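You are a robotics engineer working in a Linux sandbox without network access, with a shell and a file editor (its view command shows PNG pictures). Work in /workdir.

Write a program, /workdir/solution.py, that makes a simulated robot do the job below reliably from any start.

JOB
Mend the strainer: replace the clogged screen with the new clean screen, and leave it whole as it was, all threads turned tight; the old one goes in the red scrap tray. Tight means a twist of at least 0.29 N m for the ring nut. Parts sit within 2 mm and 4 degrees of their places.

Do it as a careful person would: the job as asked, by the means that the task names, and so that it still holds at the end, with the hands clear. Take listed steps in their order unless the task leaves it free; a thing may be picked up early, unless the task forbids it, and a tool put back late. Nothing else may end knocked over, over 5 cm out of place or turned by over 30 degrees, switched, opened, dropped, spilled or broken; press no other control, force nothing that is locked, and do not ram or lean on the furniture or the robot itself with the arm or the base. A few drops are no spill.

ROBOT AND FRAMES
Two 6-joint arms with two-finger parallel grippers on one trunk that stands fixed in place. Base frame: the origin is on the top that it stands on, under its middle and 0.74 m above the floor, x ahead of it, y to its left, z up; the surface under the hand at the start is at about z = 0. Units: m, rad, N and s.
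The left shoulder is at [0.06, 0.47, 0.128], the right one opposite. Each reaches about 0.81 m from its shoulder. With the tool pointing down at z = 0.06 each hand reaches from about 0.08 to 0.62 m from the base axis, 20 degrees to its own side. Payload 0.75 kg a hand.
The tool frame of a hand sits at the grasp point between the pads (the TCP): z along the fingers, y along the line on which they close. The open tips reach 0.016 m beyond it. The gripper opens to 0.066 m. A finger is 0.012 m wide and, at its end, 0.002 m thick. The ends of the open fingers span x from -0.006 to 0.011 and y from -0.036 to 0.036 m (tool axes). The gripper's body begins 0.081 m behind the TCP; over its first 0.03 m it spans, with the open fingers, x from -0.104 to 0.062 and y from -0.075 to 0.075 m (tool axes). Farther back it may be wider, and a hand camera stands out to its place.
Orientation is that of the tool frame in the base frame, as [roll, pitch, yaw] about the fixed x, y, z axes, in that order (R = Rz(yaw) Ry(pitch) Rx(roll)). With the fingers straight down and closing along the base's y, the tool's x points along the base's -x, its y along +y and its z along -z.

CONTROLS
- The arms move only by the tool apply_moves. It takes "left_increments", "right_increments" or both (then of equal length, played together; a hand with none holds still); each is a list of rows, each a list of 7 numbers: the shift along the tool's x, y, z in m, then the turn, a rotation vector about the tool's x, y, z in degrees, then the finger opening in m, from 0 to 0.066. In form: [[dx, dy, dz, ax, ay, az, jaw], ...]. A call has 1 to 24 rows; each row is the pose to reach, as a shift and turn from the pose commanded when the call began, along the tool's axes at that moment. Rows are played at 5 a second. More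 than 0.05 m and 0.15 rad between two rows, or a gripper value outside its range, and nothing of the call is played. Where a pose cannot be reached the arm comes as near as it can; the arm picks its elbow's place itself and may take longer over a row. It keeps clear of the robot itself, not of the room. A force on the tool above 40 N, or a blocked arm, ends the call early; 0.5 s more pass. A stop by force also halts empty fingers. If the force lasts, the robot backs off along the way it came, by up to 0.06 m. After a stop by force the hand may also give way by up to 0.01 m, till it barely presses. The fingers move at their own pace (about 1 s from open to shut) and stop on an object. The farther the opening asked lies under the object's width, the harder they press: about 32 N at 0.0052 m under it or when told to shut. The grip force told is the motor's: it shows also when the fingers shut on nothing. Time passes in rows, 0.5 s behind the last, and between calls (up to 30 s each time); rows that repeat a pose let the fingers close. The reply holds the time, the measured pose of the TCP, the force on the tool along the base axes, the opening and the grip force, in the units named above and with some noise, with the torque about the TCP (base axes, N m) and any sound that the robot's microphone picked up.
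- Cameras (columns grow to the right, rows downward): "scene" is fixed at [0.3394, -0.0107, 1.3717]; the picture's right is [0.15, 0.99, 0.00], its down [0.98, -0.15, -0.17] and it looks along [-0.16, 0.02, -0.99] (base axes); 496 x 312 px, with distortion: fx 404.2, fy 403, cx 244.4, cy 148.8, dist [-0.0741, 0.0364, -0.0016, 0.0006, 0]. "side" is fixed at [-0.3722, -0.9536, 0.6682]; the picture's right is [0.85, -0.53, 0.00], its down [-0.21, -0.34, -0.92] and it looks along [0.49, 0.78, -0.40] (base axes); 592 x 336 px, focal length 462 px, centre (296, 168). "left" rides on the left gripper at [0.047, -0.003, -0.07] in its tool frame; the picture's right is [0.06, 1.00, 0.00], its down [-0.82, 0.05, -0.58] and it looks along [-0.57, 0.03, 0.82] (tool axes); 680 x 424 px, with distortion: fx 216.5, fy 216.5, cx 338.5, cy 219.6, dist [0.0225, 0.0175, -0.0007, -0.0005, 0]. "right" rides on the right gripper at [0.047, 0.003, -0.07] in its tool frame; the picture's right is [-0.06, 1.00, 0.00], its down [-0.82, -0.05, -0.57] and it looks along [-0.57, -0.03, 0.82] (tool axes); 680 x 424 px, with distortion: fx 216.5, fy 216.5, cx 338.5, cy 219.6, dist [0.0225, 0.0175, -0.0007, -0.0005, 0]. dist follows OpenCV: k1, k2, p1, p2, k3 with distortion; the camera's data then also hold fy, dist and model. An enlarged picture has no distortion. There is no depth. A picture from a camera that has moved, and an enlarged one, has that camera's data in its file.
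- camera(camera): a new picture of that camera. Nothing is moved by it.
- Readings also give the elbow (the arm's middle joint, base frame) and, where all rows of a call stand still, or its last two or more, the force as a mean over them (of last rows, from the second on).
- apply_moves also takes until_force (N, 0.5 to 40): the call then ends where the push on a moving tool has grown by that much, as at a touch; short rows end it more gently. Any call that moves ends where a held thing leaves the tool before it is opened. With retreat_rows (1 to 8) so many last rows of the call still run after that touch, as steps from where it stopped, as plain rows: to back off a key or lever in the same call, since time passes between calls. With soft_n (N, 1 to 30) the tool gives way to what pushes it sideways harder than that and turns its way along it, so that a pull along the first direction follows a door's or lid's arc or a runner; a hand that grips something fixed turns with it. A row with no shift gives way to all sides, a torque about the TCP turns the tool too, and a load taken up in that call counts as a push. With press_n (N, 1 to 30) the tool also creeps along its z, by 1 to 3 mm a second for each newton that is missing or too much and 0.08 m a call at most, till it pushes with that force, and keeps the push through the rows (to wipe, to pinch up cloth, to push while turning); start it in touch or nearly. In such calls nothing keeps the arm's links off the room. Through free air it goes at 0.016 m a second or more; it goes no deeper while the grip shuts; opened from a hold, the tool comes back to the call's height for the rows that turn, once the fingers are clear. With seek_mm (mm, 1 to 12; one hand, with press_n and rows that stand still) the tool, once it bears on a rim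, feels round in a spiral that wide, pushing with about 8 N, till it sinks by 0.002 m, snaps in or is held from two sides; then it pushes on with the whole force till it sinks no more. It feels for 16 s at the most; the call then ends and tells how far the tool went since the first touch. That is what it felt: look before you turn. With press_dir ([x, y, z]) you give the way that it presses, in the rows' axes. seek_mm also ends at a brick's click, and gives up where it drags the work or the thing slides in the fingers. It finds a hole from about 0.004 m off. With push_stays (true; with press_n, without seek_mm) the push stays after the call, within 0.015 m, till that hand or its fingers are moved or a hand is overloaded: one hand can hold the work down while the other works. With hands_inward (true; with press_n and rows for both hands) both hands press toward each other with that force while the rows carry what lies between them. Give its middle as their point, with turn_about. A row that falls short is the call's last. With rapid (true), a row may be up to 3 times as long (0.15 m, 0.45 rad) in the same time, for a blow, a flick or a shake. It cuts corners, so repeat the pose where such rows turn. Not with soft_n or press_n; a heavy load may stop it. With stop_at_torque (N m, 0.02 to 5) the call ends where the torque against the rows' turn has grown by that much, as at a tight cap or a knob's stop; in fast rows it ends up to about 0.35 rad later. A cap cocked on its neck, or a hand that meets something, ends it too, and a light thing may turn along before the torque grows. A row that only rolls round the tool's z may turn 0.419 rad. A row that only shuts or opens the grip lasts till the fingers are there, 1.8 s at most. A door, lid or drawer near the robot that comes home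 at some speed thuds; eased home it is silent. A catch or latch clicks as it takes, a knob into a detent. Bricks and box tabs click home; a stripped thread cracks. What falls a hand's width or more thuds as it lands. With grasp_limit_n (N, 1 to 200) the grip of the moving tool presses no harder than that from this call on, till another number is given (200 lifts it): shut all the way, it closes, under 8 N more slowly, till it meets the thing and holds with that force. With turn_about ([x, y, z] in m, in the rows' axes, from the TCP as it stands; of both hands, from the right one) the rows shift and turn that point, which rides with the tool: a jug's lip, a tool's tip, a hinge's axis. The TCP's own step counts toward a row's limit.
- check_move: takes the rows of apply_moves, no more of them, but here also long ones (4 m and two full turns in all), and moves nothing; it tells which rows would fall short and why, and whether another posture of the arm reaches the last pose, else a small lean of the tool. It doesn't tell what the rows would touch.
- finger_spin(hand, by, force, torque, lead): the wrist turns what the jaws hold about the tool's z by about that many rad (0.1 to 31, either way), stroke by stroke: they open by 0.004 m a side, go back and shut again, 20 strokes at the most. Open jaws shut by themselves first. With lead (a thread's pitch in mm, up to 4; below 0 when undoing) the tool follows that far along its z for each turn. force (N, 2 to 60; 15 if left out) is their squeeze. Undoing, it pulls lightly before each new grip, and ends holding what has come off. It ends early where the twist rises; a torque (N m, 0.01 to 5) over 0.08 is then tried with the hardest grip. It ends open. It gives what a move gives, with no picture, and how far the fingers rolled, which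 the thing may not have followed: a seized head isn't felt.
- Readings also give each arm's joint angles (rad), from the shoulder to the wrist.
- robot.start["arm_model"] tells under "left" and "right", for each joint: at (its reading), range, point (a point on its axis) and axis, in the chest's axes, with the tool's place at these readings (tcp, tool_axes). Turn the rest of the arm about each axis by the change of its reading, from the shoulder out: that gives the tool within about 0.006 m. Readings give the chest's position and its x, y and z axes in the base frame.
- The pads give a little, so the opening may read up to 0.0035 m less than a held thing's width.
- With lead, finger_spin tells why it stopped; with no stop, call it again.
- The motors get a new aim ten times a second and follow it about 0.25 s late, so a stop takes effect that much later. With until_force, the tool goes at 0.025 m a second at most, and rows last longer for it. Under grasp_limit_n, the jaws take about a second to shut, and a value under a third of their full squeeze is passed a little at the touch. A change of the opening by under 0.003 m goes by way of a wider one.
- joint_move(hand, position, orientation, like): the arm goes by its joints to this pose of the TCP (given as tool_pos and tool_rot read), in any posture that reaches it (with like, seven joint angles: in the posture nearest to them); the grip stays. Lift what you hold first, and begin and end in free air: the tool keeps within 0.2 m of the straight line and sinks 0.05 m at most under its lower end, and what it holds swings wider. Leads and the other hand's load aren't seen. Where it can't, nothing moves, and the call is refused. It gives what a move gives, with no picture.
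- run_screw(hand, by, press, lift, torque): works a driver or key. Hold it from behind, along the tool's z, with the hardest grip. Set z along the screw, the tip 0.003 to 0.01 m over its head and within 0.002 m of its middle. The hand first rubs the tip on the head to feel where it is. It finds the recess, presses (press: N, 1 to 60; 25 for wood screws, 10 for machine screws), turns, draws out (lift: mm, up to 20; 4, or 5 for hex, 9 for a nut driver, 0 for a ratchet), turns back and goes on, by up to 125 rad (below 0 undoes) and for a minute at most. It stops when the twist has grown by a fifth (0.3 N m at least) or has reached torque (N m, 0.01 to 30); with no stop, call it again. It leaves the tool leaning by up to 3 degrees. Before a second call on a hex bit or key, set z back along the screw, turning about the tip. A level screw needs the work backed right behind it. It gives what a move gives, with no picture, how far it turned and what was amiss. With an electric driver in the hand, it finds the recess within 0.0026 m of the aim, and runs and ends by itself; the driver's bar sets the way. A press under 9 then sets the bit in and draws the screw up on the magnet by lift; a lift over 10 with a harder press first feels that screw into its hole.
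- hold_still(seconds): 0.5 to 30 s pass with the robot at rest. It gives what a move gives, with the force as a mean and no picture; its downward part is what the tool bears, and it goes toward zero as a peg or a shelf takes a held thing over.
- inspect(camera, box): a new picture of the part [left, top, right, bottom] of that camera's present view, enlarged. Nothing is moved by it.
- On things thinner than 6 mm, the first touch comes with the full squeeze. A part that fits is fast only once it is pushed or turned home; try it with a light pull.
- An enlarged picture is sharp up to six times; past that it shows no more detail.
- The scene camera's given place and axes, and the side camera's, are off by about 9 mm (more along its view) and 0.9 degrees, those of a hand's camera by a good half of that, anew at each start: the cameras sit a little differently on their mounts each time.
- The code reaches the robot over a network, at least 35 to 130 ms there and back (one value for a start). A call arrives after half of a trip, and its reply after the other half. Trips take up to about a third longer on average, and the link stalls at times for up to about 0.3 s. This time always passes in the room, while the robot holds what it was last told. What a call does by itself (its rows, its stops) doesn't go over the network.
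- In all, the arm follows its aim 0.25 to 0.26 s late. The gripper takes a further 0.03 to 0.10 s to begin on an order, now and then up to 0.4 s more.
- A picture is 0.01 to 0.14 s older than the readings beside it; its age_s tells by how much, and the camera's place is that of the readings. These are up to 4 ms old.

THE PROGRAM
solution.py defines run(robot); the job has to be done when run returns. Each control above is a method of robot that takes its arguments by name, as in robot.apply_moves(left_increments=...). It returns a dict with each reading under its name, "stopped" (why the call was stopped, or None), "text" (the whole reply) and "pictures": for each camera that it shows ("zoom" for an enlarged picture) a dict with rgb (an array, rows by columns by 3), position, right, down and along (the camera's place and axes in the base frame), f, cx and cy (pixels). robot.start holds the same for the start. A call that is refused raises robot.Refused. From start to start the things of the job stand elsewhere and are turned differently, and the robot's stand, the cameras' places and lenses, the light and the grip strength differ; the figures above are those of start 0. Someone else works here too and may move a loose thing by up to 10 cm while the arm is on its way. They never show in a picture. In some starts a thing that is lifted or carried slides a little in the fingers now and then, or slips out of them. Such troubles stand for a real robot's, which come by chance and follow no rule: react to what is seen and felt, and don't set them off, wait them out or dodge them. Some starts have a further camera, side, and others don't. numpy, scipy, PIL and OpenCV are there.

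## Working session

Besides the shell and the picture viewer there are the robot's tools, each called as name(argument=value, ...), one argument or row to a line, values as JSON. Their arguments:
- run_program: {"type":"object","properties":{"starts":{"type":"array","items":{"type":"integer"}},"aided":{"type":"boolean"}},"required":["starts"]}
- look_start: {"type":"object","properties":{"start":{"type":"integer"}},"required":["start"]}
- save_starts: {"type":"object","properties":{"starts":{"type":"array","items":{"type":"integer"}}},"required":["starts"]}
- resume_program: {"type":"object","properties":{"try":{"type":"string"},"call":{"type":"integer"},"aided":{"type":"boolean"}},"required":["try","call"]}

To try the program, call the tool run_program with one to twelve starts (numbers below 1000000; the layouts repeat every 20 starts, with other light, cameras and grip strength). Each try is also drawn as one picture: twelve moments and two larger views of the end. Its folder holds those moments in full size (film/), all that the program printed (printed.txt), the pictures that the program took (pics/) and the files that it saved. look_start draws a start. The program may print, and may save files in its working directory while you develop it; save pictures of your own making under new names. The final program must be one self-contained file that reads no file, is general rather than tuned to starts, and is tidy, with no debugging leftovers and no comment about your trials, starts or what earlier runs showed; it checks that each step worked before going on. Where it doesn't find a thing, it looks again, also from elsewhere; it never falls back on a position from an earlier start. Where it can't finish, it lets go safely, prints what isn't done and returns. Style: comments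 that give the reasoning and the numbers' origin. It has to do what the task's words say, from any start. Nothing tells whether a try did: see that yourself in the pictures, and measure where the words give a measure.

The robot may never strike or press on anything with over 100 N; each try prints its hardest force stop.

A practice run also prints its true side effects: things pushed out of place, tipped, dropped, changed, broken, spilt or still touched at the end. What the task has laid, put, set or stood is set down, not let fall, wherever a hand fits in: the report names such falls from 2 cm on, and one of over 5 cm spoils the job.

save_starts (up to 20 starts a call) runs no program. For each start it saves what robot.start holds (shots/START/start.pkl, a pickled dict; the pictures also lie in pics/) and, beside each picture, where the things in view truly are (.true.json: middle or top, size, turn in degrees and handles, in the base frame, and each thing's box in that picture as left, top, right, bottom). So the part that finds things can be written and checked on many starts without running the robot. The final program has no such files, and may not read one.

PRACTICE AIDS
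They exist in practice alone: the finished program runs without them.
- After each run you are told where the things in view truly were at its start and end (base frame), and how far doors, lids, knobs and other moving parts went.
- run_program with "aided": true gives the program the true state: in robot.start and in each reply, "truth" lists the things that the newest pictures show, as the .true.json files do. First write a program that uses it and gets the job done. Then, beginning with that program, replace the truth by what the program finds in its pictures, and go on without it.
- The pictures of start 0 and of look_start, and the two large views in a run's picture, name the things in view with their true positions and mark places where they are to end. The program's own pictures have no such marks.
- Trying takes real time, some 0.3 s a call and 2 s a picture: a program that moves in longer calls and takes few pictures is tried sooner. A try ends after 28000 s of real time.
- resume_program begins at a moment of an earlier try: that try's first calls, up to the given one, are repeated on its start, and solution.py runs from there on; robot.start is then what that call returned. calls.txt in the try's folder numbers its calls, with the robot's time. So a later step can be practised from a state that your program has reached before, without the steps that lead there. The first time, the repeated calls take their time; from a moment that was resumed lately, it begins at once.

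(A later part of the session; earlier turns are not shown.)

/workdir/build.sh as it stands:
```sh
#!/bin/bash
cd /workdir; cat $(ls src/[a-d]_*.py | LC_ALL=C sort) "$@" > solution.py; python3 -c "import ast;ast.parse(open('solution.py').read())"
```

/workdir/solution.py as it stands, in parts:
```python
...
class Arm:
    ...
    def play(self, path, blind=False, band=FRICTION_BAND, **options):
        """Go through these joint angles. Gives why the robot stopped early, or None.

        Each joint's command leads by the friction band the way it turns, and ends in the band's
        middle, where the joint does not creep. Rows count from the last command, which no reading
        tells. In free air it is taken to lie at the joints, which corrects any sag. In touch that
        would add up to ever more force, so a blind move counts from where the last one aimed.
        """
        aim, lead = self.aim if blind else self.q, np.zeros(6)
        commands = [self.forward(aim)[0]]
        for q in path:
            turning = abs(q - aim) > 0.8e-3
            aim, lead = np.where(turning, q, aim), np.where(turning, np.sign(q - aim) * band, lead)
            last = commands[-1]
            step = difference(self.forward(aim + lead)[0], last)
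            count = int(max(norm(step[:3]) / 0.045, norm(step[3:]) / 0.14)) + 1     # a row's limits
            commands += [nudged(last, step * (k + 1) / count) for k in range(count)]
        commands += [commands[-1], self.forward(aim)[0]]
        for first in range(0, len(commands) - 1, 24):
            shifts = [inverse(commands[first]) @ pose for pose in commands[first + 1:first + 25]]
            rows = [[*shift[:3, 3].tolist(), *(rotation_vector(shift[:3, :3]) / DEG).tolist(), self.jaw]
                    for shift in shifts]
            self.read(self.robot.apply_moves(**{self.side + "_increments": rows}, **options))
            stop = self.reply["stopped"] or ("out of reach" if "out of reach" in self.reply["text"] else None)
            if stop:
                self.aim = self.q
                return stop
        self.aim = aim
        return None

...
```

run_program(
  starts=[3000,3001,3002,3003,3004,3005,3006,3007,3008,3009],
)

```text
start 3000: the program ran to its end; ended at 690 s after 370 calls; force stops 0; side effects: none; picture: runs/039_start3000/film.png
truly, at the start (base frame, m): clean screen middle [0.196, -0.054, 0.028], turned -141.0 degrees; strainer bowl middle [0.2, 0.08, 0.071], turned -90.0 degrees; ring nut middle [0.2, 0.08, 0.046], turned -90.0 degrees; clogged screen middle [0.2, 0.08, 0.066], turned -90.0 degrees; red scrap tray top [0.35, -0.21, 0.004], turned -93.0 degrees; leaflet middle [0.398, 0.099, 0.133], turned -89.0 degrees; scrap tray middle [0.35, -0.21, 0.018], turned -93.0 degrees; descaler tub middle [0.585, -0.165, 0.048], turned -99.0 degrees; spring tub middle [0.51, -0.37, 0.03], turned -106.0 degrees; sealant bottle middle [0.445, 0.44, 0.051], turned -77.0 degrees; gaskets carton middle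 [0.605, -0.29, 0.025], turned -93.0 degrees; washer tub middle [0.495, -0.46, 0.022], turned -109.0 degrees
truly, at the end (base frame, m): clean screen middle [0.2, 0.08, 0.066], turned -23.0 degrees; strainer bowl middle [0.2, 0.08, 0.071], turned -90.0 degrees; ring nut middle [0.2, 0.08, 0.046], turned 132.0 degrees; clogged screen middle [0.353, -0.209, 0.032], turned -15.0 degrees; red scrap tray top [0.35, -0.21, 0.004], turned -93.0 degrees; scrap tray middle [0.35, -0.21, 0.018], turned -93.0 degrees; leaflet middle [0.398, 0.099, 0.133], turned -89.0 degrees; sealant bottle middle [0.445, 0.44, 0.051], turned -77.0 degrees; spring tub middle [0.51, -0.37, 0.03], turned -106.0 degrees; o-ring tub middle [0.44, 0.525, 0.028], turned -74.0 degrees; washer tub middle [0.495, -0.46, 0.022], turned -109.0 degrees
Done: the clean screen is in, the nut is tight (0.60 N m read), the old screen is scrapped.

start 3001: the program ran to its end; ended at 646 s after 345 calls; force stops 0; side effects: none; picture: runs/039_start3001/film.png
truly, at the start (base frame, m): clean screen middle [0.11, -0.044, 0.028], turned 11.0 degrees; strainer bowl middle [0.2, 0.08, 0.071], turned -90.0 degrees; ring nut middle [0.2, 0.08, 0.046], turned -90.0 degrees; clogged screen middle [0.2, 0.08, 0.066], turned -90.0 degrees; red scrap tray top [0.141, -0.176, 0.004], turned -98.0 degrees; leaflet middle [0.395, 0.039, 0.133], turned -81.0 degrees; scrap tray middle [0.141, -0.176, 0.018], turned -98.0 degrees; descaler tub middle [0.585, -0.165, 0.048], turned -99.0 degrees; sealant bottle middle [0.445, 0.44, 0.051], turned -77.0 degrees; spring tub middle [0.51, -0.37, 0.03], turned -106.0 degrees; gaskets carton middle [0.605, -0.29, 0.025], turned -93.0 degrees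; washer tub middle [0.495, -0.46, 0.022], turned -109.0 degrees; o-ring tub middle [0.44, 0.525, 0.028], turned -74.0 degrees
truly, at the end (base frame, m): clean screen middle [0.2, 0.08, 0.066], turned -125.0 degrees; strainer bowl middle [0.2, 0.079, 0.071], turned -91.0 degrees; ring nut middle [0.2, 0.08, 0.046], turned 168.0 degrees; clogged screen middle [0.141, -0.176, 0.032], turned -156.0 degrees; red scrap tray top [0.141, -0.176, 0.004], turned -98.0 degrees; scrap tray middle [0.141, -0.176, 0.018], turned -98.0 degrees; sealant bottle middle [0.445, 0.44, 0.051], turned -77.0 degrees; leaflet middle [0.395, 0.039, 0.133], turned -81.0 degrees; spring tub middle [0.51, -0.37, 0.03], turned -106.0 degrees; o-ring tub middle [0.44, 0.525, 0.028], turned -74.0 degrees; washer tub middle [0.495, -0.46, 0.022], turned -109.0 degrees
Done: the clean screen is in, the nut is tight (0.64 N m read), the old screen is scrapped.

start 3002: the program ran to its end; ended at 645 s after 361 calls; force stops 0; side effects: none; picture: runs/039_start3002/film.png
truly, at the start (base frame, m): clean screen middle [0.103, 0.044, 0.028], turned -46.0 degrees; strainer bowl middle [0.2, 0.08, 0.071], turned -90.0 degrees; ring nut middle [0.2, 0.08, 0.046], turned -90.0 degrees; clogged screen middle [0.2, 0.08, 0.066], turned -90.0 degrees; red scrap tray top [0.35, -0.21, 0.004], turned -93.0 degrees; leaflet middle [0.476, 0.137, 0.133], turned -86.0 degrees; scrap tray middle [0.35, -0.21, 0.018], turned -93.0 degrees; sealant bottle middle [0.445, 0.44, 0.051], turned -77.0 degrees; descaler tub middle [0.585, -0.165, 0.048], turned -99.0 degrees; oil bottle middle [0.57, 0.395, 0.061], turned -79.0 degrees; spring tub middle [0.51, -0.37, 0.03], turned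 -106.0 degrees
truly, at the end (base frame, m): clean screen middle [0.2, 0.08, 0.066], turned -46.0 degrees; strainer bowl middle [0.2, 0.08, 0.071], turned -90.0 degrees; ring nut middle [0.2, 0.08, 0.046], turned 136.0 degrees; clogged screen middle [0.351, -0.211, 0.032], turned -75.0 degrees; red scrap tray top [0.35, -0.21, 0.004], turned -93.0 degrees; scrap tray middle [0.35, -0.21, 0.018], turned -93.0 degrees; sealant bottle middle [0.445, 0.44, 0.051], turned -77.0 degrees; leaflet middle [0.476, 0.137, 0.133], turned -86.0 degrees; spring tub middle [0.51, -0.37, 0.03], turned -106.0 degrees; o-ring tub middle [0.44, 0.525, 0.028], turned -74.0 degrees; washer tub middle [0.495, -0.46, 0.022], turned -109.0 degrees
Done: the clean screen is in, the nut is tight (0.61 N m read), the old screen is scrapped.

start 3003: the program ran to its end; ended at 679 s after 387 calls; force stops 0; side effects: none; picture: runs/039_start3003/film.png
truly, at the start (base frame, m): clean screen middle [0.189, -0.199, 0.028], turned -10.0 degrees; strainer bowl middle [0.15, 0.03, 0.071], turned -90.0 degrees; ring nut middle [0.15, 0.03, 0.046], turned -90.0 degrees; clogged screen middle [0.15, 0.03, 0.066], turned -90.0 degrees; red scrap tray top [0.3, -0.26, 0.004], turned -93.0 degrees; leaflet middle [0.402, 0.056, 0.133], turned -91.0 degrees; scrap tray middle [0.3, -0.26, 0.018], turned -93.0 degrees; spring tub middle [0.46, -0.42, 0.03], turned -106.0 degrees; descaler tub middle [0.535, -0.215, 0.048], turned -99.0 degrees; washer tub middle [0.445, -0.51, 0.022], turned -109.0 degrees; gaskets carton middle [0.555, -0.34, 0.025], turned -93.0 degrees; sealant bottle middle [0.395, 0.39, 0.051], turned -77.0 degrees; hose tails carton middle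 [0.55, -0.49, 0.03], turned -86.0 degrees; oil bottle middle [0.52, 0.345, 0.061], turned -79.0 degrees
truly, at the end (base frame, m): clean screen middle [0.15, 0.03, 0.066], turned 5.0 degrees; strainer bowl middle [0.15, 0.03, 0.071], turned -90.0 degrees; ring nut middle [0.15, 0.03, 0.046], turned 177.0 degrees; clogged screen middle [0.301, -0.26, 0.032], turned -121.0 degrees; red scrap tray top [0.3, -0.26, 0.004], turned -93.0 degrees; scrap tray middle [0.3, -0.26, 0.018], turned -93.0 degrees; sealant bottle middle [0.395, 0.39, 0.051], turned -77.0 degrees; o-ring tub middle [0.39, 0.475, 0.028], turned -74.0 degrees; leaflet middle [0.402, 0.056, 0.133], turned -91.0 degrees; spring tub middle [0.46, -0.42, 0.03], turned -106.0 degrees; oil bottle middle [0.52, 0.345, 0.061], turned -79.0 degrees; grease tin middle [0.38, 0.57, 0.024], turned -71.0 degrees; washer tub middle [0.445, -0.51, 0.022], turned -109.0 degrees; descaler tub middle [0.535, -0.215, 0.048], turned -99.0 degrees
Done: the clean screen is in, the nut is tight (0.61 N m read), the old screen is scrapped.

start 3004: the program ran to its end; ended at 706 s after 389 calls; force stops 0; side effects: none; picture: runs/039_start3004/film.png
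truly, at the start (base frame, m): clean screen middle [0.155, -0.116, 0.028], turned 64.0 degrees; strainer bowl middle [0.2, 0.08, 0.071], turned -90.0 degrees; ring nut middle [0.2, 0.08, 0.046], turned -90.0 degrees; clogged screen middle [0.2, 0.08, 0.066], turned -90.0 degrees; red scrap tray top [0.35, -0.21, 0.004], turned -93.0 degrees; leaflet middle [0.483, 0.119, 0.133], turned -88.0 degrees; scrap tray middle [0.35, -0.21, 0.018], turned -93.0 degrees; descaler tub middle [0.585, -0.165, 0.048], turned -99.0 degrees; spring tub middle [0.51, -0.37, 0.03], turned -106.0 degrees; sealant bottle middle [0.445, 0.44, 0.051], turned -77.0 degrees; gaskets carton middle [0.605, -0.29, 0.025], turned -93.0 degrees; oil bottle middle [0.57, 0.395, 0.061], turned -79.0 degrees; washer tub middle [0.495, -0.46, 0.022], turned -109.0 degrees
truly, at the end (base frame, m): clean screen middle [0.2, 0.08, 0.066], turned 122.0 degrees; strainer bowl middle [0.2, 0.08, 0.071], turned -91.0 degrees; ring nut middle [0.2, 0.08, 0.046], turned 169.0 degrees; clogged screen middle [0.349, -0.211, 0.032], turned -29.0 degrees; red scrap tray top [0.35, -0.21, 0.004], turned -93.0 degrees; scrap tray middle [0.35, -0.21, 0.018], turned -93.0 degrees; sealant bottle middle [0.445, 0.44, 0.051], turned -77.0 degrees; leaflet middle [0.483, 0.119, 0.133], turned -88.0 degrees; spring tub middle [0.51, -0.37, 0.03], turned -106.0 degrees; o-ring tub middle [0.44, 0.525, 0.028], turned -74.0 degrees; washer tub middle [0.495, -0.46, 0.022], turned -109.0 degrees
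Trying again: the clogged screen is no longer where it was.
Trying again: the clogged screen is no longer where it was.
Done: the clean screen is in, the nut is tight (0.62 N m read), the old screen is scrapped.

start 3005: the program ran to its end; ended at 682 s after 356 calls; force stops 0; side effects: none; picture: runs/039_start3005/film.png
truly, at the start (base frame, m): clean screen middle [0.117, -0.081, 0.028], turned -134.0 degrees; strainer bowl middle [0.2, 0.03, 0.071], turned -90.0 degrees; ring nut middle [0.2, 0.03, 0.046], turned -90.0 degrees; clogged screen middle [0.2, 0.03, 0.066], turned -90.0 degrees; red scrap tray top [0.35, -0.26, 0.004], turned -93.0 degrees; leaflet middle [0.355, 0.079, 0.133], turned -88.0 degrees; scrap tray middle [0.35, -0.26, 0.018], turned -93.0 degrees; descaler tub middle [0.585, -0.215, 0.048], turned -99.0 degrees; sealant bottle middle [0.445, 0.39, 0.051], turned -77.0 degrees; oil bottle middle [0.57, 0.345, 0.061], turned -79.0 degrees; spring tub middle [0.51, -0.42, 0.03], turned -106.0 degrees; gaskets carton middle [0.605, -0.34, 0.025], turned -93.0 degrees
truly, at the end (base frame, m): clean screen middle [0.2, 0.03, 0.066], turned -151.0 degrees; strainer bowl middle [0.2, 0.03, 0.071], turned -63.0 degrees; ring nut middle [0.2, 0.03, 0.046], turned -179.0 degrees; clogged screen middle [0.352, -0.259, 0.032], turned -120.0 degrees; red scrap tray top [0.35, -0.26, 0.004], turned -93.0 degrees; scrap tray middle [0.35, -0.26, 0.018], turned -93.0 degrees; leaflet middle [0.355, 0.079, 0.133], turned -88.0 degrees; sealant bottle middle [0.445, 0.39, 0.051], turned -77.0 degrees; o-ring tub middle [0.44, 0.475, 0.028], turned -74.0 degrees; spring tub middle [0.51, -0.42, 0.03], turned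 -106.0 degrees
Done: the clean screen is in, the nut is tight (0.60 N m read), the old screen is scrapped.

start 3006: the program ran to its end; ended at 663 s after 371 calls; force stops 0; side effects: none; picture: runs/039_start3006/film.png
truly, at the start (base frame, m): clean screen middle [0.278, -0.011, 0.028], turned 174.0 degrees; strainer bowl middle [0.2, 0.08, 0.071], turned -90.0 degrees; ring nut middle [0.2, 0.08, 0.046], turned -90.0 degrees; clogged screen middle [0.2, 0.08, 0.066], turned -90.0 degrees; red scrap tray top [0.35, -0.21, 0.004], turned -93.0 degrees; leaflet middle [0.477, 0.121, 0.133], turned -105.0 degrees; scrap tray middle [0.35, -0.21, 0.018], turned -93.0 degrees; descaler tub middle [0.585, -0.165, 0.048], turned -99.0 degrees; spring tub middle [0.51, -0.37, 0.03], turned -106.0 degrees; sealant bottle middle [0.445, 0.44, 0.051], turned -77.0 degrees; gaskets carton middle [0.605, -0.29, 0.025], turned -93.0 degrees; oil bottle middle [0.57, 0.395, 0.061], turned -79.0 degrees; washer tub middle [0.495, -0.46, 0.022], turned -109.0 degrees; o-ring tub middle [0.44, 0.525, 0.028], turned -74.0 degrees
truly, at the end (base frame, m): clean screen middle [0.2, 0.08, 0.066], turned 180.0 degrees; strainer bowl middle [0.2, 0.079, 0.071], turned -90.0 degrees; ring nut middle [0.2, 0.08, 0.046], turned 143.0 degrees; clogged screen middle [0.352, -0.211, 0.032], turned -32.0 degrees; red scrap tray top [0.35, -0.21, 0.004], turned -93.0 degrees; scrap tray middle [0.35, -0.21, 0.018], turned -93.0 degrees; sealant bottle middle [0.445, 0.44, 0.051], turned -77.0 degrees; leaflet middle [0.477, 0.121, 0.133], turned -105.0 degrees; spring tub middle [0.51, -0.37, 0.03], turned -106.0 degrees; o-ring tub middle [0.44,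 0.525, 0.028], turned -74.0 degrees; washer tub middle [0.495, -0.46, 0.022], turned -109.0 degrees
Done: the clean screen is in, the nut is tight (0.66 N m read), the old screen is scrapped.

start 3007: the program ran to its end; ended at 869 s after 483 calls; force stops 0; side effects: none; picture: runs/039_start3007/film.png
truly, at the start (base frame, m): clean screen middle [0.15, -0.126, 0.028], turned -91.0 degrees; strainer bowl middle [0.2, 0.08, 0.071], turned -90.0 degrees; ring nut middle [0.2, 0.08, 0.046], turned -90.0 degrees; clogged screen middle [0.2, 0.08, 0.066], turned -90.0 degrees; red scrap tray top [0.35, -0.21, 0.004], turned -93.0 degrees; leaflet middle [0.413, 0.121, 0.133], turned -95.0 degrees; scrap tray middle [0.35, -0.21, 0.018], turned -93.0 degrees; descaler tub middle [0.585, -0.165, 0.048], turned -99.0 degrees; spring tub middle [0.51, -0.37, 0.03], turned -106.0 degrees; gaskets carton middle [0.605, -0.29, 0.025], turned -93.0 degrees; washer tub middle [0.495, -0.46, 0.022], turned -109.0 degrees; sealant bottle middle [0.445, 0.44, 0.051], turned -77.0 degrees; oil bottle middle [0.57, 0.395, 0.061], turned -79.0 degrees
truly, at the end (base frame, m): clean screen middle [0.2, 0.08, 0.066], turned -77.0 degrees; strainer bowl middle [0.2, 0.08, 0.071], turned -87.0 degrees; ring nut middle [0.2, 0.08, 0.046], turned 143.0 degrees; clogged screen middle [0.352, -0.21, 0.032], turned -45.0 degrees; red scrap tray top [0.35, -0.21, 0.004], turned -93.0 degrees; scrap tray middle [0.35, -0.21, 0.018], turned -93.0 degrees; leaflet middle [0.413, 0.121, 0.133], turned -95.0 degrees; sealant bottle middle [0.445, 0.44, 0.051], turned -77.0 degrees; spring tub middle [0.51, -0.37, 0.03], turned -106.0 degrees; o-ring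 tub middle [0.44, 0.525, 0.028], turned -74.0 degrees; washer tub middle [0.495, -0.46, 0.022], turned -109.0 degrees
Trying again: the bowl with its nut has slid in the fingers.
Trying again: the clean screen is not seated.
Trying again: the clean screen is no longer where it was.
Done: the clean screen is in, the nut is tight (0.64 N m read), the old screen is scrapped.

start 3008: the program ran to its end; ended at 673 s after 354 calls; force stops 0; side effects: none; picture: runs/039_start3008/film.png
truly, at the start (base frame, m): clean screen middle [0.099, -0.02, 0.028], turned -94.0 degrees; strainer bowl middle [0.2, 0.08, 0.071], turned -90.0 degrees; ring nut middle [0.2, 0.08, 0.046], turned -90.0 degrees; clogged screen middle [0.2, 0.08, 0.066], turned -90.0 degrees; red scrap tray top [0.35, -0.21, 0.004], turned -93.0 degrees; leaflet middle [0.385, 0.178, 0.133], turned -98.0 degrees; scrap tray middle [0.35, -0.21, 0.018], turned -93.0 degrees; descaler tub middle [0.585, -0.165, 0.048], turned -99.0 degrees; sealant bottle middle [0.445, 0.44, 0.051], turned -77.0 degrees; spring tub middle [0.51, -0.37, 0.03], turned -106.0 degrees; gaskets carton middle [0.605, -0.29, 0.025], turned -93.0 degrees; washer tub middle [0.495, -0.46, 0.022], turned -109.0 degrees
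truly, at the end (base frame, m): clean screen middle [0.2, 0.08, 0.066], turned -48.0 degrees; strainer bowl middle [0.2, 0.079, 0.071], turned -91.0 degrees; ring nut middle [0.2, 0.08, 0.046], turned 158.0 degrees; clogged screen middle [0.351, -0.209, 0.032], turned -15.0 degrees; red scrap tray top [0.35, -0.21, 0.004], turned -93.0 degrees; leaflet middle [0.385, 0.178, 0.133], turned -98.0 degrees; scrap tray middle [0.35, -0.21, 0.018], turned -93.0 degrees; spring tub middle [0.51, -0.37, 0.03], turned -106.0 degrees; o-ring tub middle [0.44, 0.525, 0.028], turned -74.0 degrees; washer tub middle [0.495, -0.46, 0.022], turned -109.0 degrees
Done: the clean screen is in, the nut is tight (0.61 N m read), the old screen is scrapped.

start 3009: the program ran to its end; ended at 691 s after 394 calls; force stops 0; side effects: none; picture: runs/039_start3009/film.png
truly, at the start (base frame, m): clean screen middle [0.047, 0.092, 0.028], turned -39.0 degrees; strainer bowl middle [0.2, 0.08, 0.071], turned -90.0 degrees; ring nut middle [0.2, 0.08, 0.046], turned -90.0 degrees; clogged screen middle [0.2, 0.08, 0.066], turned -90.0 degrees; red scrap tray top [0.35, -0.21, 0.004], turned -93.0 degrees; leaflet middle [0.385, 0.132, 0.133], turned -100.0 degrees; scrap tray middle [0.35, -0.21, 0.018], turned -93.0 degrees; sealant bottle middle [0.445, 0.44, 0.051], turned -77.0 degrees; descaler tub middle [0.585, -0.165, 0.048], turned -99.0 degrees; oil bottle middle [0.57, 0.395, 0.061], turned -79.0 degrees; o-ring tub middle [0.44, 0.525, 0.028], turned -74.0 degrees; spring tub middle [0.51, -0.37, 0.03], turned -106.0 degrees; gaskets carton middle [0.605, -0.29, 0.025], turned -93.0 degrees; returns carton middle [0.575, 0.55, 0.05], turned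 -93.0 degrees
truly, at the end (base frame, m): clean screen middle [0.2, 0.08, 0.066], turned 108.0 degrees; strainer bowl middle [0.2, 0.08, 0.071], turned -92.0 degrees; ring nut middle [0.2, 0.08, 0.046], turned 164.0 degrees; clogged screen middle [0.351, -0.209, 0.032], turned 1.0 degrees; red scrap tray top [0.35, -0.21, 0.004], turned -93.0 degrees; leaflet middle [0.385, 0.132, 0.133], turned -100.0 degrees; scrap tray middle [0.35, -0.21, 0.018], turned -93.0 degrees; sealant bottle middle [0.445, 0.44, 0.051], turned -77.0 degrees; spring tub middle [0.51, -0.37, 0.03], turned -106.0 degrees; o-ring tub middle [0.44, 0.525, 0.028], turned -74.0 degrees; washer tub middle [0.495, -0.46, 0.022], turned -109.0 degrees
Trying again: the clean screen is no longer where it was.
Done: the clean screen is in, the nut is tight (0.70 N m read), the old screen is scrapped.
```

```bash
cd /workdir; ./build.sh dev.py
```

```text
(no output)
```

run_program(
  starts=[3004,3007],
  aided=true,
)

```text
start 3004: the program ran to its end; ended at 714 s after 406 calls; force stops 0; side effects: none; picture: runs/040_start3004/film.png
truly, at the start (base frame, m): clean screen middle [0.155, -0.116, 0.028], turned 64.0 degrees; strainer bowl middle [0.2, 0.08, 0.071], turned -90.0 degrees; ring nut middle [0.2, 0.08, 0.046], turned -90.0 degrees; clogged screen middle [0.2, 0.08, 0.066], turned -90.0 degrees; red scrap tray top [0.35, -0.21, 0.004], turned -93.0 degrees; leaflet middle [0.483, 0.119, 0.133], turned -88.0 degrees; scrap tray middle [0.35, -0.21, 0.018], turned -93.0 degrees; descaler tub middle [0.585, -0.165, 0.048], turned -99.0 degrees; spring tub middle [0.51, -0.37, 0.03], turned -106.0 degrees; sealant bottle middle [0.445, 0.44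, 0.051], turned -77.0 degrees; gaskets carton middle [0.605, -0.29, 0.025], turned -93.0 degrees; oil bottle middle [0.57, 0.395, 0.061], turned -79.0 degrees; washer tub middle [0.495, -0.46, 0.022], turned -109.0 degrees
truly, at the end (base frame, m): clean screen middle [0.2, 0.08, 0.066], turned 105.0 degrees; strainer bowl middle [0.2, 0.08, 0.071], turned -86.0 degrees; ring nut middle [0.2, 0.08, 0.046], turned 152.0 degrees; clogged screen middle [0.348, -0.212, 0.032], turned -28.0 degrees; red scrap tray top [0.35, -0.21, 0.004], turned -93.0 degrees; scrap tray middle [0.35, -0.21, 0.018], turned -93.0 degrees; sealant bottle middle [0.445, 0.44, 0.051], turned -77.0 degrees; leaflet middle [0.483, 0.119, 0.133], turned -88.0 degrees; spring tub middle [0.51, -0.37, 0.03], turned -106.0 degrees; o-ring tub middle [0.44, 0.525, 0.028], turned -74.0 degrees; washer tub middle [0.495, -0.46, 0.022], turned -109.0 degrees
Trying again: the bowl with its nut has slid in the fingers.
Done: the clean screen is in, the nut is tight (0.61 N m read), the old screen is scrapped.

start 3007: the program ran to its end; ended at 702 s after 376 calls; force stops 0; side effects: none; picture: runs/040_start3007/film.png
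truly, at the start (base frame, m): clean screen middle [0.15, -0.126, 0.028], turned -91.0 degrees; strainer bowl middle [0.2, 0.08, 0.071], turned -90.0 degrees; ring nut middle [0.2, 0.08, 0.046], turned -90.0 degrees; clogged screen middle [0.2, 0.08, 0.066], turned -90.0 degrees; red scrap tray top [0.35, -0.21, 0.004], turned -93.0 degrees; leaflet middle [0.413, 0.121, 0.133], turned -95.0 degrees; scrap tray middle [0.35, -0.21, 0.018], turned -93.0 degrees; descaler tub middle [0.585, -0.165, 0.048], turned -99.0 degrees; spring tub middle [0.51, -0.37, 0.03], turned -106.0 degrees; gaskets carton middle [0.605, -0.29, 0.025], turned -93.0 degrees; washer tub middle [0.495, -0.46, 0.022], turned -109.0 degrees; sealant bottle middle [0.445, 0.44, 0.051], turned -77.0 degrees; oil bottle middle [0.57, 0.395, 0.061], turned -79.0 degrees
truly, at the end (base frame, m): clean screen middle [0.2, 0.08, 0.066], turned -31.0 degrees; strainer bowl middle [0.2, 0.08, 0.071], turned -89.0 degrees; ring nut middle [0.2, 0.08, 0.046], turned 142.0 degrees; clogged screen middle [0.351, -0.212, 0.032], turned 0.0 degrees; red scrap tray top [0.35, -0.21, 0.004], turned -93.0 degrees; scrap tray middle [0.35, -0.21, 0.018], turned -93.0 degrees; leaflet middle [0.413, 0.121, 0.133], turned -95.0 degrees; sealant bottle middle [0.445, 0.44, 0.051], turned -77.0 degrees; spring tub middle [0.51, -0.37, 0.03], turned -106.0 degrees; o-ring tub middle [0.44, 0.525, 0.028], turned -74.0 degrees; washer tub middle [0.495, -0.46, 0.022], turned -109.0 degrees
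Done: the clean screen is in, the nut is tight (0.63 N m read), the old screen is scrapped.
```

```bash
cd /workdir && ./build.sh && md5sum solution.py; grep "clogged" runs/040_start3004/trace.txt | grep "track" | head -4 | cut -c1-150; paste <(awk '{print $1,$2,$4}' runs/039_start3004/calls.txt) | awk '$2>255 && $2<345' | tr '\n' ';' | sed 's/apply_moves/mv/g' | cut -c1-900; echo; ls runs/039_start3004/pics/*.png | xargs -n1 basename | awk -F_ '$1>=150 && $1<=215' | tr '\n' ' '; echo;  ls runs/039_start3007/pics/*.png | xargs -n1 basename | awk -F_ '$1>=225 && $1<=370' | tr '\n' ' ' | sed 's/_zoom.png//g'
```

```text
aa0aec985c2f5f76e70fe9d9b26488f2  solution.py
283 #153 [37] track clogged d [ 0.   1.9 -1.4] [0.4 0.2 0.5] at [195.9  77.6  64.6] bad 0.40 true [200.  80.  66.] 0
286 #156 [38] track clogged d [ 0.4  0.5 -1.1] [ 0.7  0.3 -1.1] at [196.3  78.1  63.6] bad 0.20 true [200.  80.  66.] 0
290 #159 [39] track clogged d [0.6 2.  0. ] [0.4 0.4 0.3] at [196.9  80.   63.6] bad 0.35 true [200.  80.  66.] 0
336 #185 [54] track clogged d [ 0.1 -1.9 -0.7] [ 0.1 -0.5 -0.5] at [ 343.  -217.4   31.3] bad 0.01 true [ 348. -212.   32.] 0
142 256.1 mv;143 257.7 mv;144 260.3 mv;145 261.7 mv;146 265.5 mv;147 268.9 mv;148 269.0 inspect;149 275.7 mv;150 276.9 mv;151 276.9 inspect;152 279.4 hold_still;153 280.6 mv;154 281.8 hold_still;155 282.9 mv;156 288.8 mv;157 289.9 mv;158 290.0 inspect;159 290.3 camera;160 290.6 inspect;161 294.7 mv;162 299.1 mv;163 299.2 inspect;164 304.3 mv;165 309.1 mv;166 309.2 inspect;167 312.4 hold_still;168 313.6 mv;169 314.7 hold_still;170 315.9 mv;171 317.1 mv;172 323.0 mv;173 324.2 mv;174 324.3 inspect;175 324.5 camera;176 324.7 inspect;177 329.2 mv;178 333.4 mv;179 333.5 inspect;180 338.6 mv;181 343.4 mv;182 343.5 inspect;

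152_zoom.png 157_zoom.png 160_zoom.png 175_zoom.png 178_zoom.png 186_zoom.png 187_scene.png 188_zoom.png 191_zoom.png 195_zoom.png 203_zoom.png 204_scene.png 205_zoom.png 208_zoom.png 212_zoom.png 
225 228 230 233 240 241 246 247 259 263 266 270 273 279 280 305 310_scene.png 311 312_left.png 313_right.png 314 316 322_scene.png 323_left.png 324 325_right.png 326 327_scene.png 328_left.png 330 332 334 339 346 352 353 357 358 361 363 
```

```bash
cd /workdir && md5sum solution.py final2.py && wc -l solution.py && sed -n 1,80p solution.py
```

```text
aa0aec985c2f5f76e70fe9d9b26488f2  solution.py
aa0aec985c2f5f76e70fe9d9b26488f2  final2.py
1766 solution.py
"""Mend the strainer: swap its clogged screen for the clean one and turn the ring nut tight again.

The parts fit within 2 mm, but the arms and cameras lie several millimetres and degrees off their
readings. So each hand's camera is first placed by its own fingers, and each arm by the eight screws
of the strainer's plate, which are sighted again before every fine move. Loose things are found by
colour and measured by their outlines, on the bench and in the fingers.

The steps: undo the nut, set the bowl aside with the nut on it, put the clogged screen in the tray,
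seat the clean one, put the bowl back and tighten the nut. Each is checked by sight or feel. After
a mishap the hands are freed, and the job goes on from what the cameras then show.
"""
from functools import cached_property
from itertools import product

import cv2
import numpy as np
from scipy import ndimage
from scipy.optimize import least_squares
from scipy.spatial.transform import Rotation

MM = 0.001
DEG = np.pi / 180
UP = np.array([0.0, 0.0, 1.0])
FINGERS_DOWN = np.diag([-1.0, 1.0, -1.0])


class Failed(Exception):
    """A step that could not be done; the text says what is missing."""


class Mishap(Failed):
    """A slip, a bump or a miss, after which the step is worth another go."""


# ---------------------------------------------------------------- geometry

def rotation(vector):
    return cv2.Rodrigues(np.asarray(vector, float))[0]


def rotation_vector(matrix):
    return Rotation.from_matrix(matrix).as_rotvec()


def frame(position=(0, 0, 0), axes=np.eye(3)):
    """A pose as a 4 x 4 matrix."""
    pose = np.eye(4)
    pose[:3, :3], pose[:3, 3] = axes, position
    return pose


def inverse(pose):
    return frame(-pose[:3, :3].T @ pose[:3, 3], pose[:3, :3].T)


def apply(pose, points):
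    return np.asarray(points, float) @ pose[:3, :3].T + pose[:3, 3]


def nudged(pose, change):
    """The pose shifted by change[:3] and turned about its own origin by change[3:], in outer axes."""
    return frame(pose[:3, 3] + change[:3], rotation(change[3:]) @ pose[:3, :3])


def difference(goal, pose):
    """The change that nudges pose into goal."""
    return np.r_[goal[:3, 3] - pose[:3, 3], rotation_vector(goal[:3, :3] @ pose[:3, :3].T)]


def raised(pose, height):
    return frame(pose[:3, 3] + height * UP, pose[:3, :3])


def at_height(pose, z):
    return raised(pose, z - pose[2, 3])


def downward(place, z, yaw, pitch=0.0):
    """A tool pose with the fingers down. The camera looks toward the heading yaw; pitch tips the fingers that way."""
    return frame([place[0], place[1], z], rotation(yaw * UP) @ rotation([0, -pitch, 0]) @ FINGERS_DOWN)
```

```bash
cd /workdir && grep -n -i -E "start [0-9]|trial|earlier run|debug|open\(|pickle|truth|imwrite|\.save\(" solution.py | head -20
```

```text
(no output)
```

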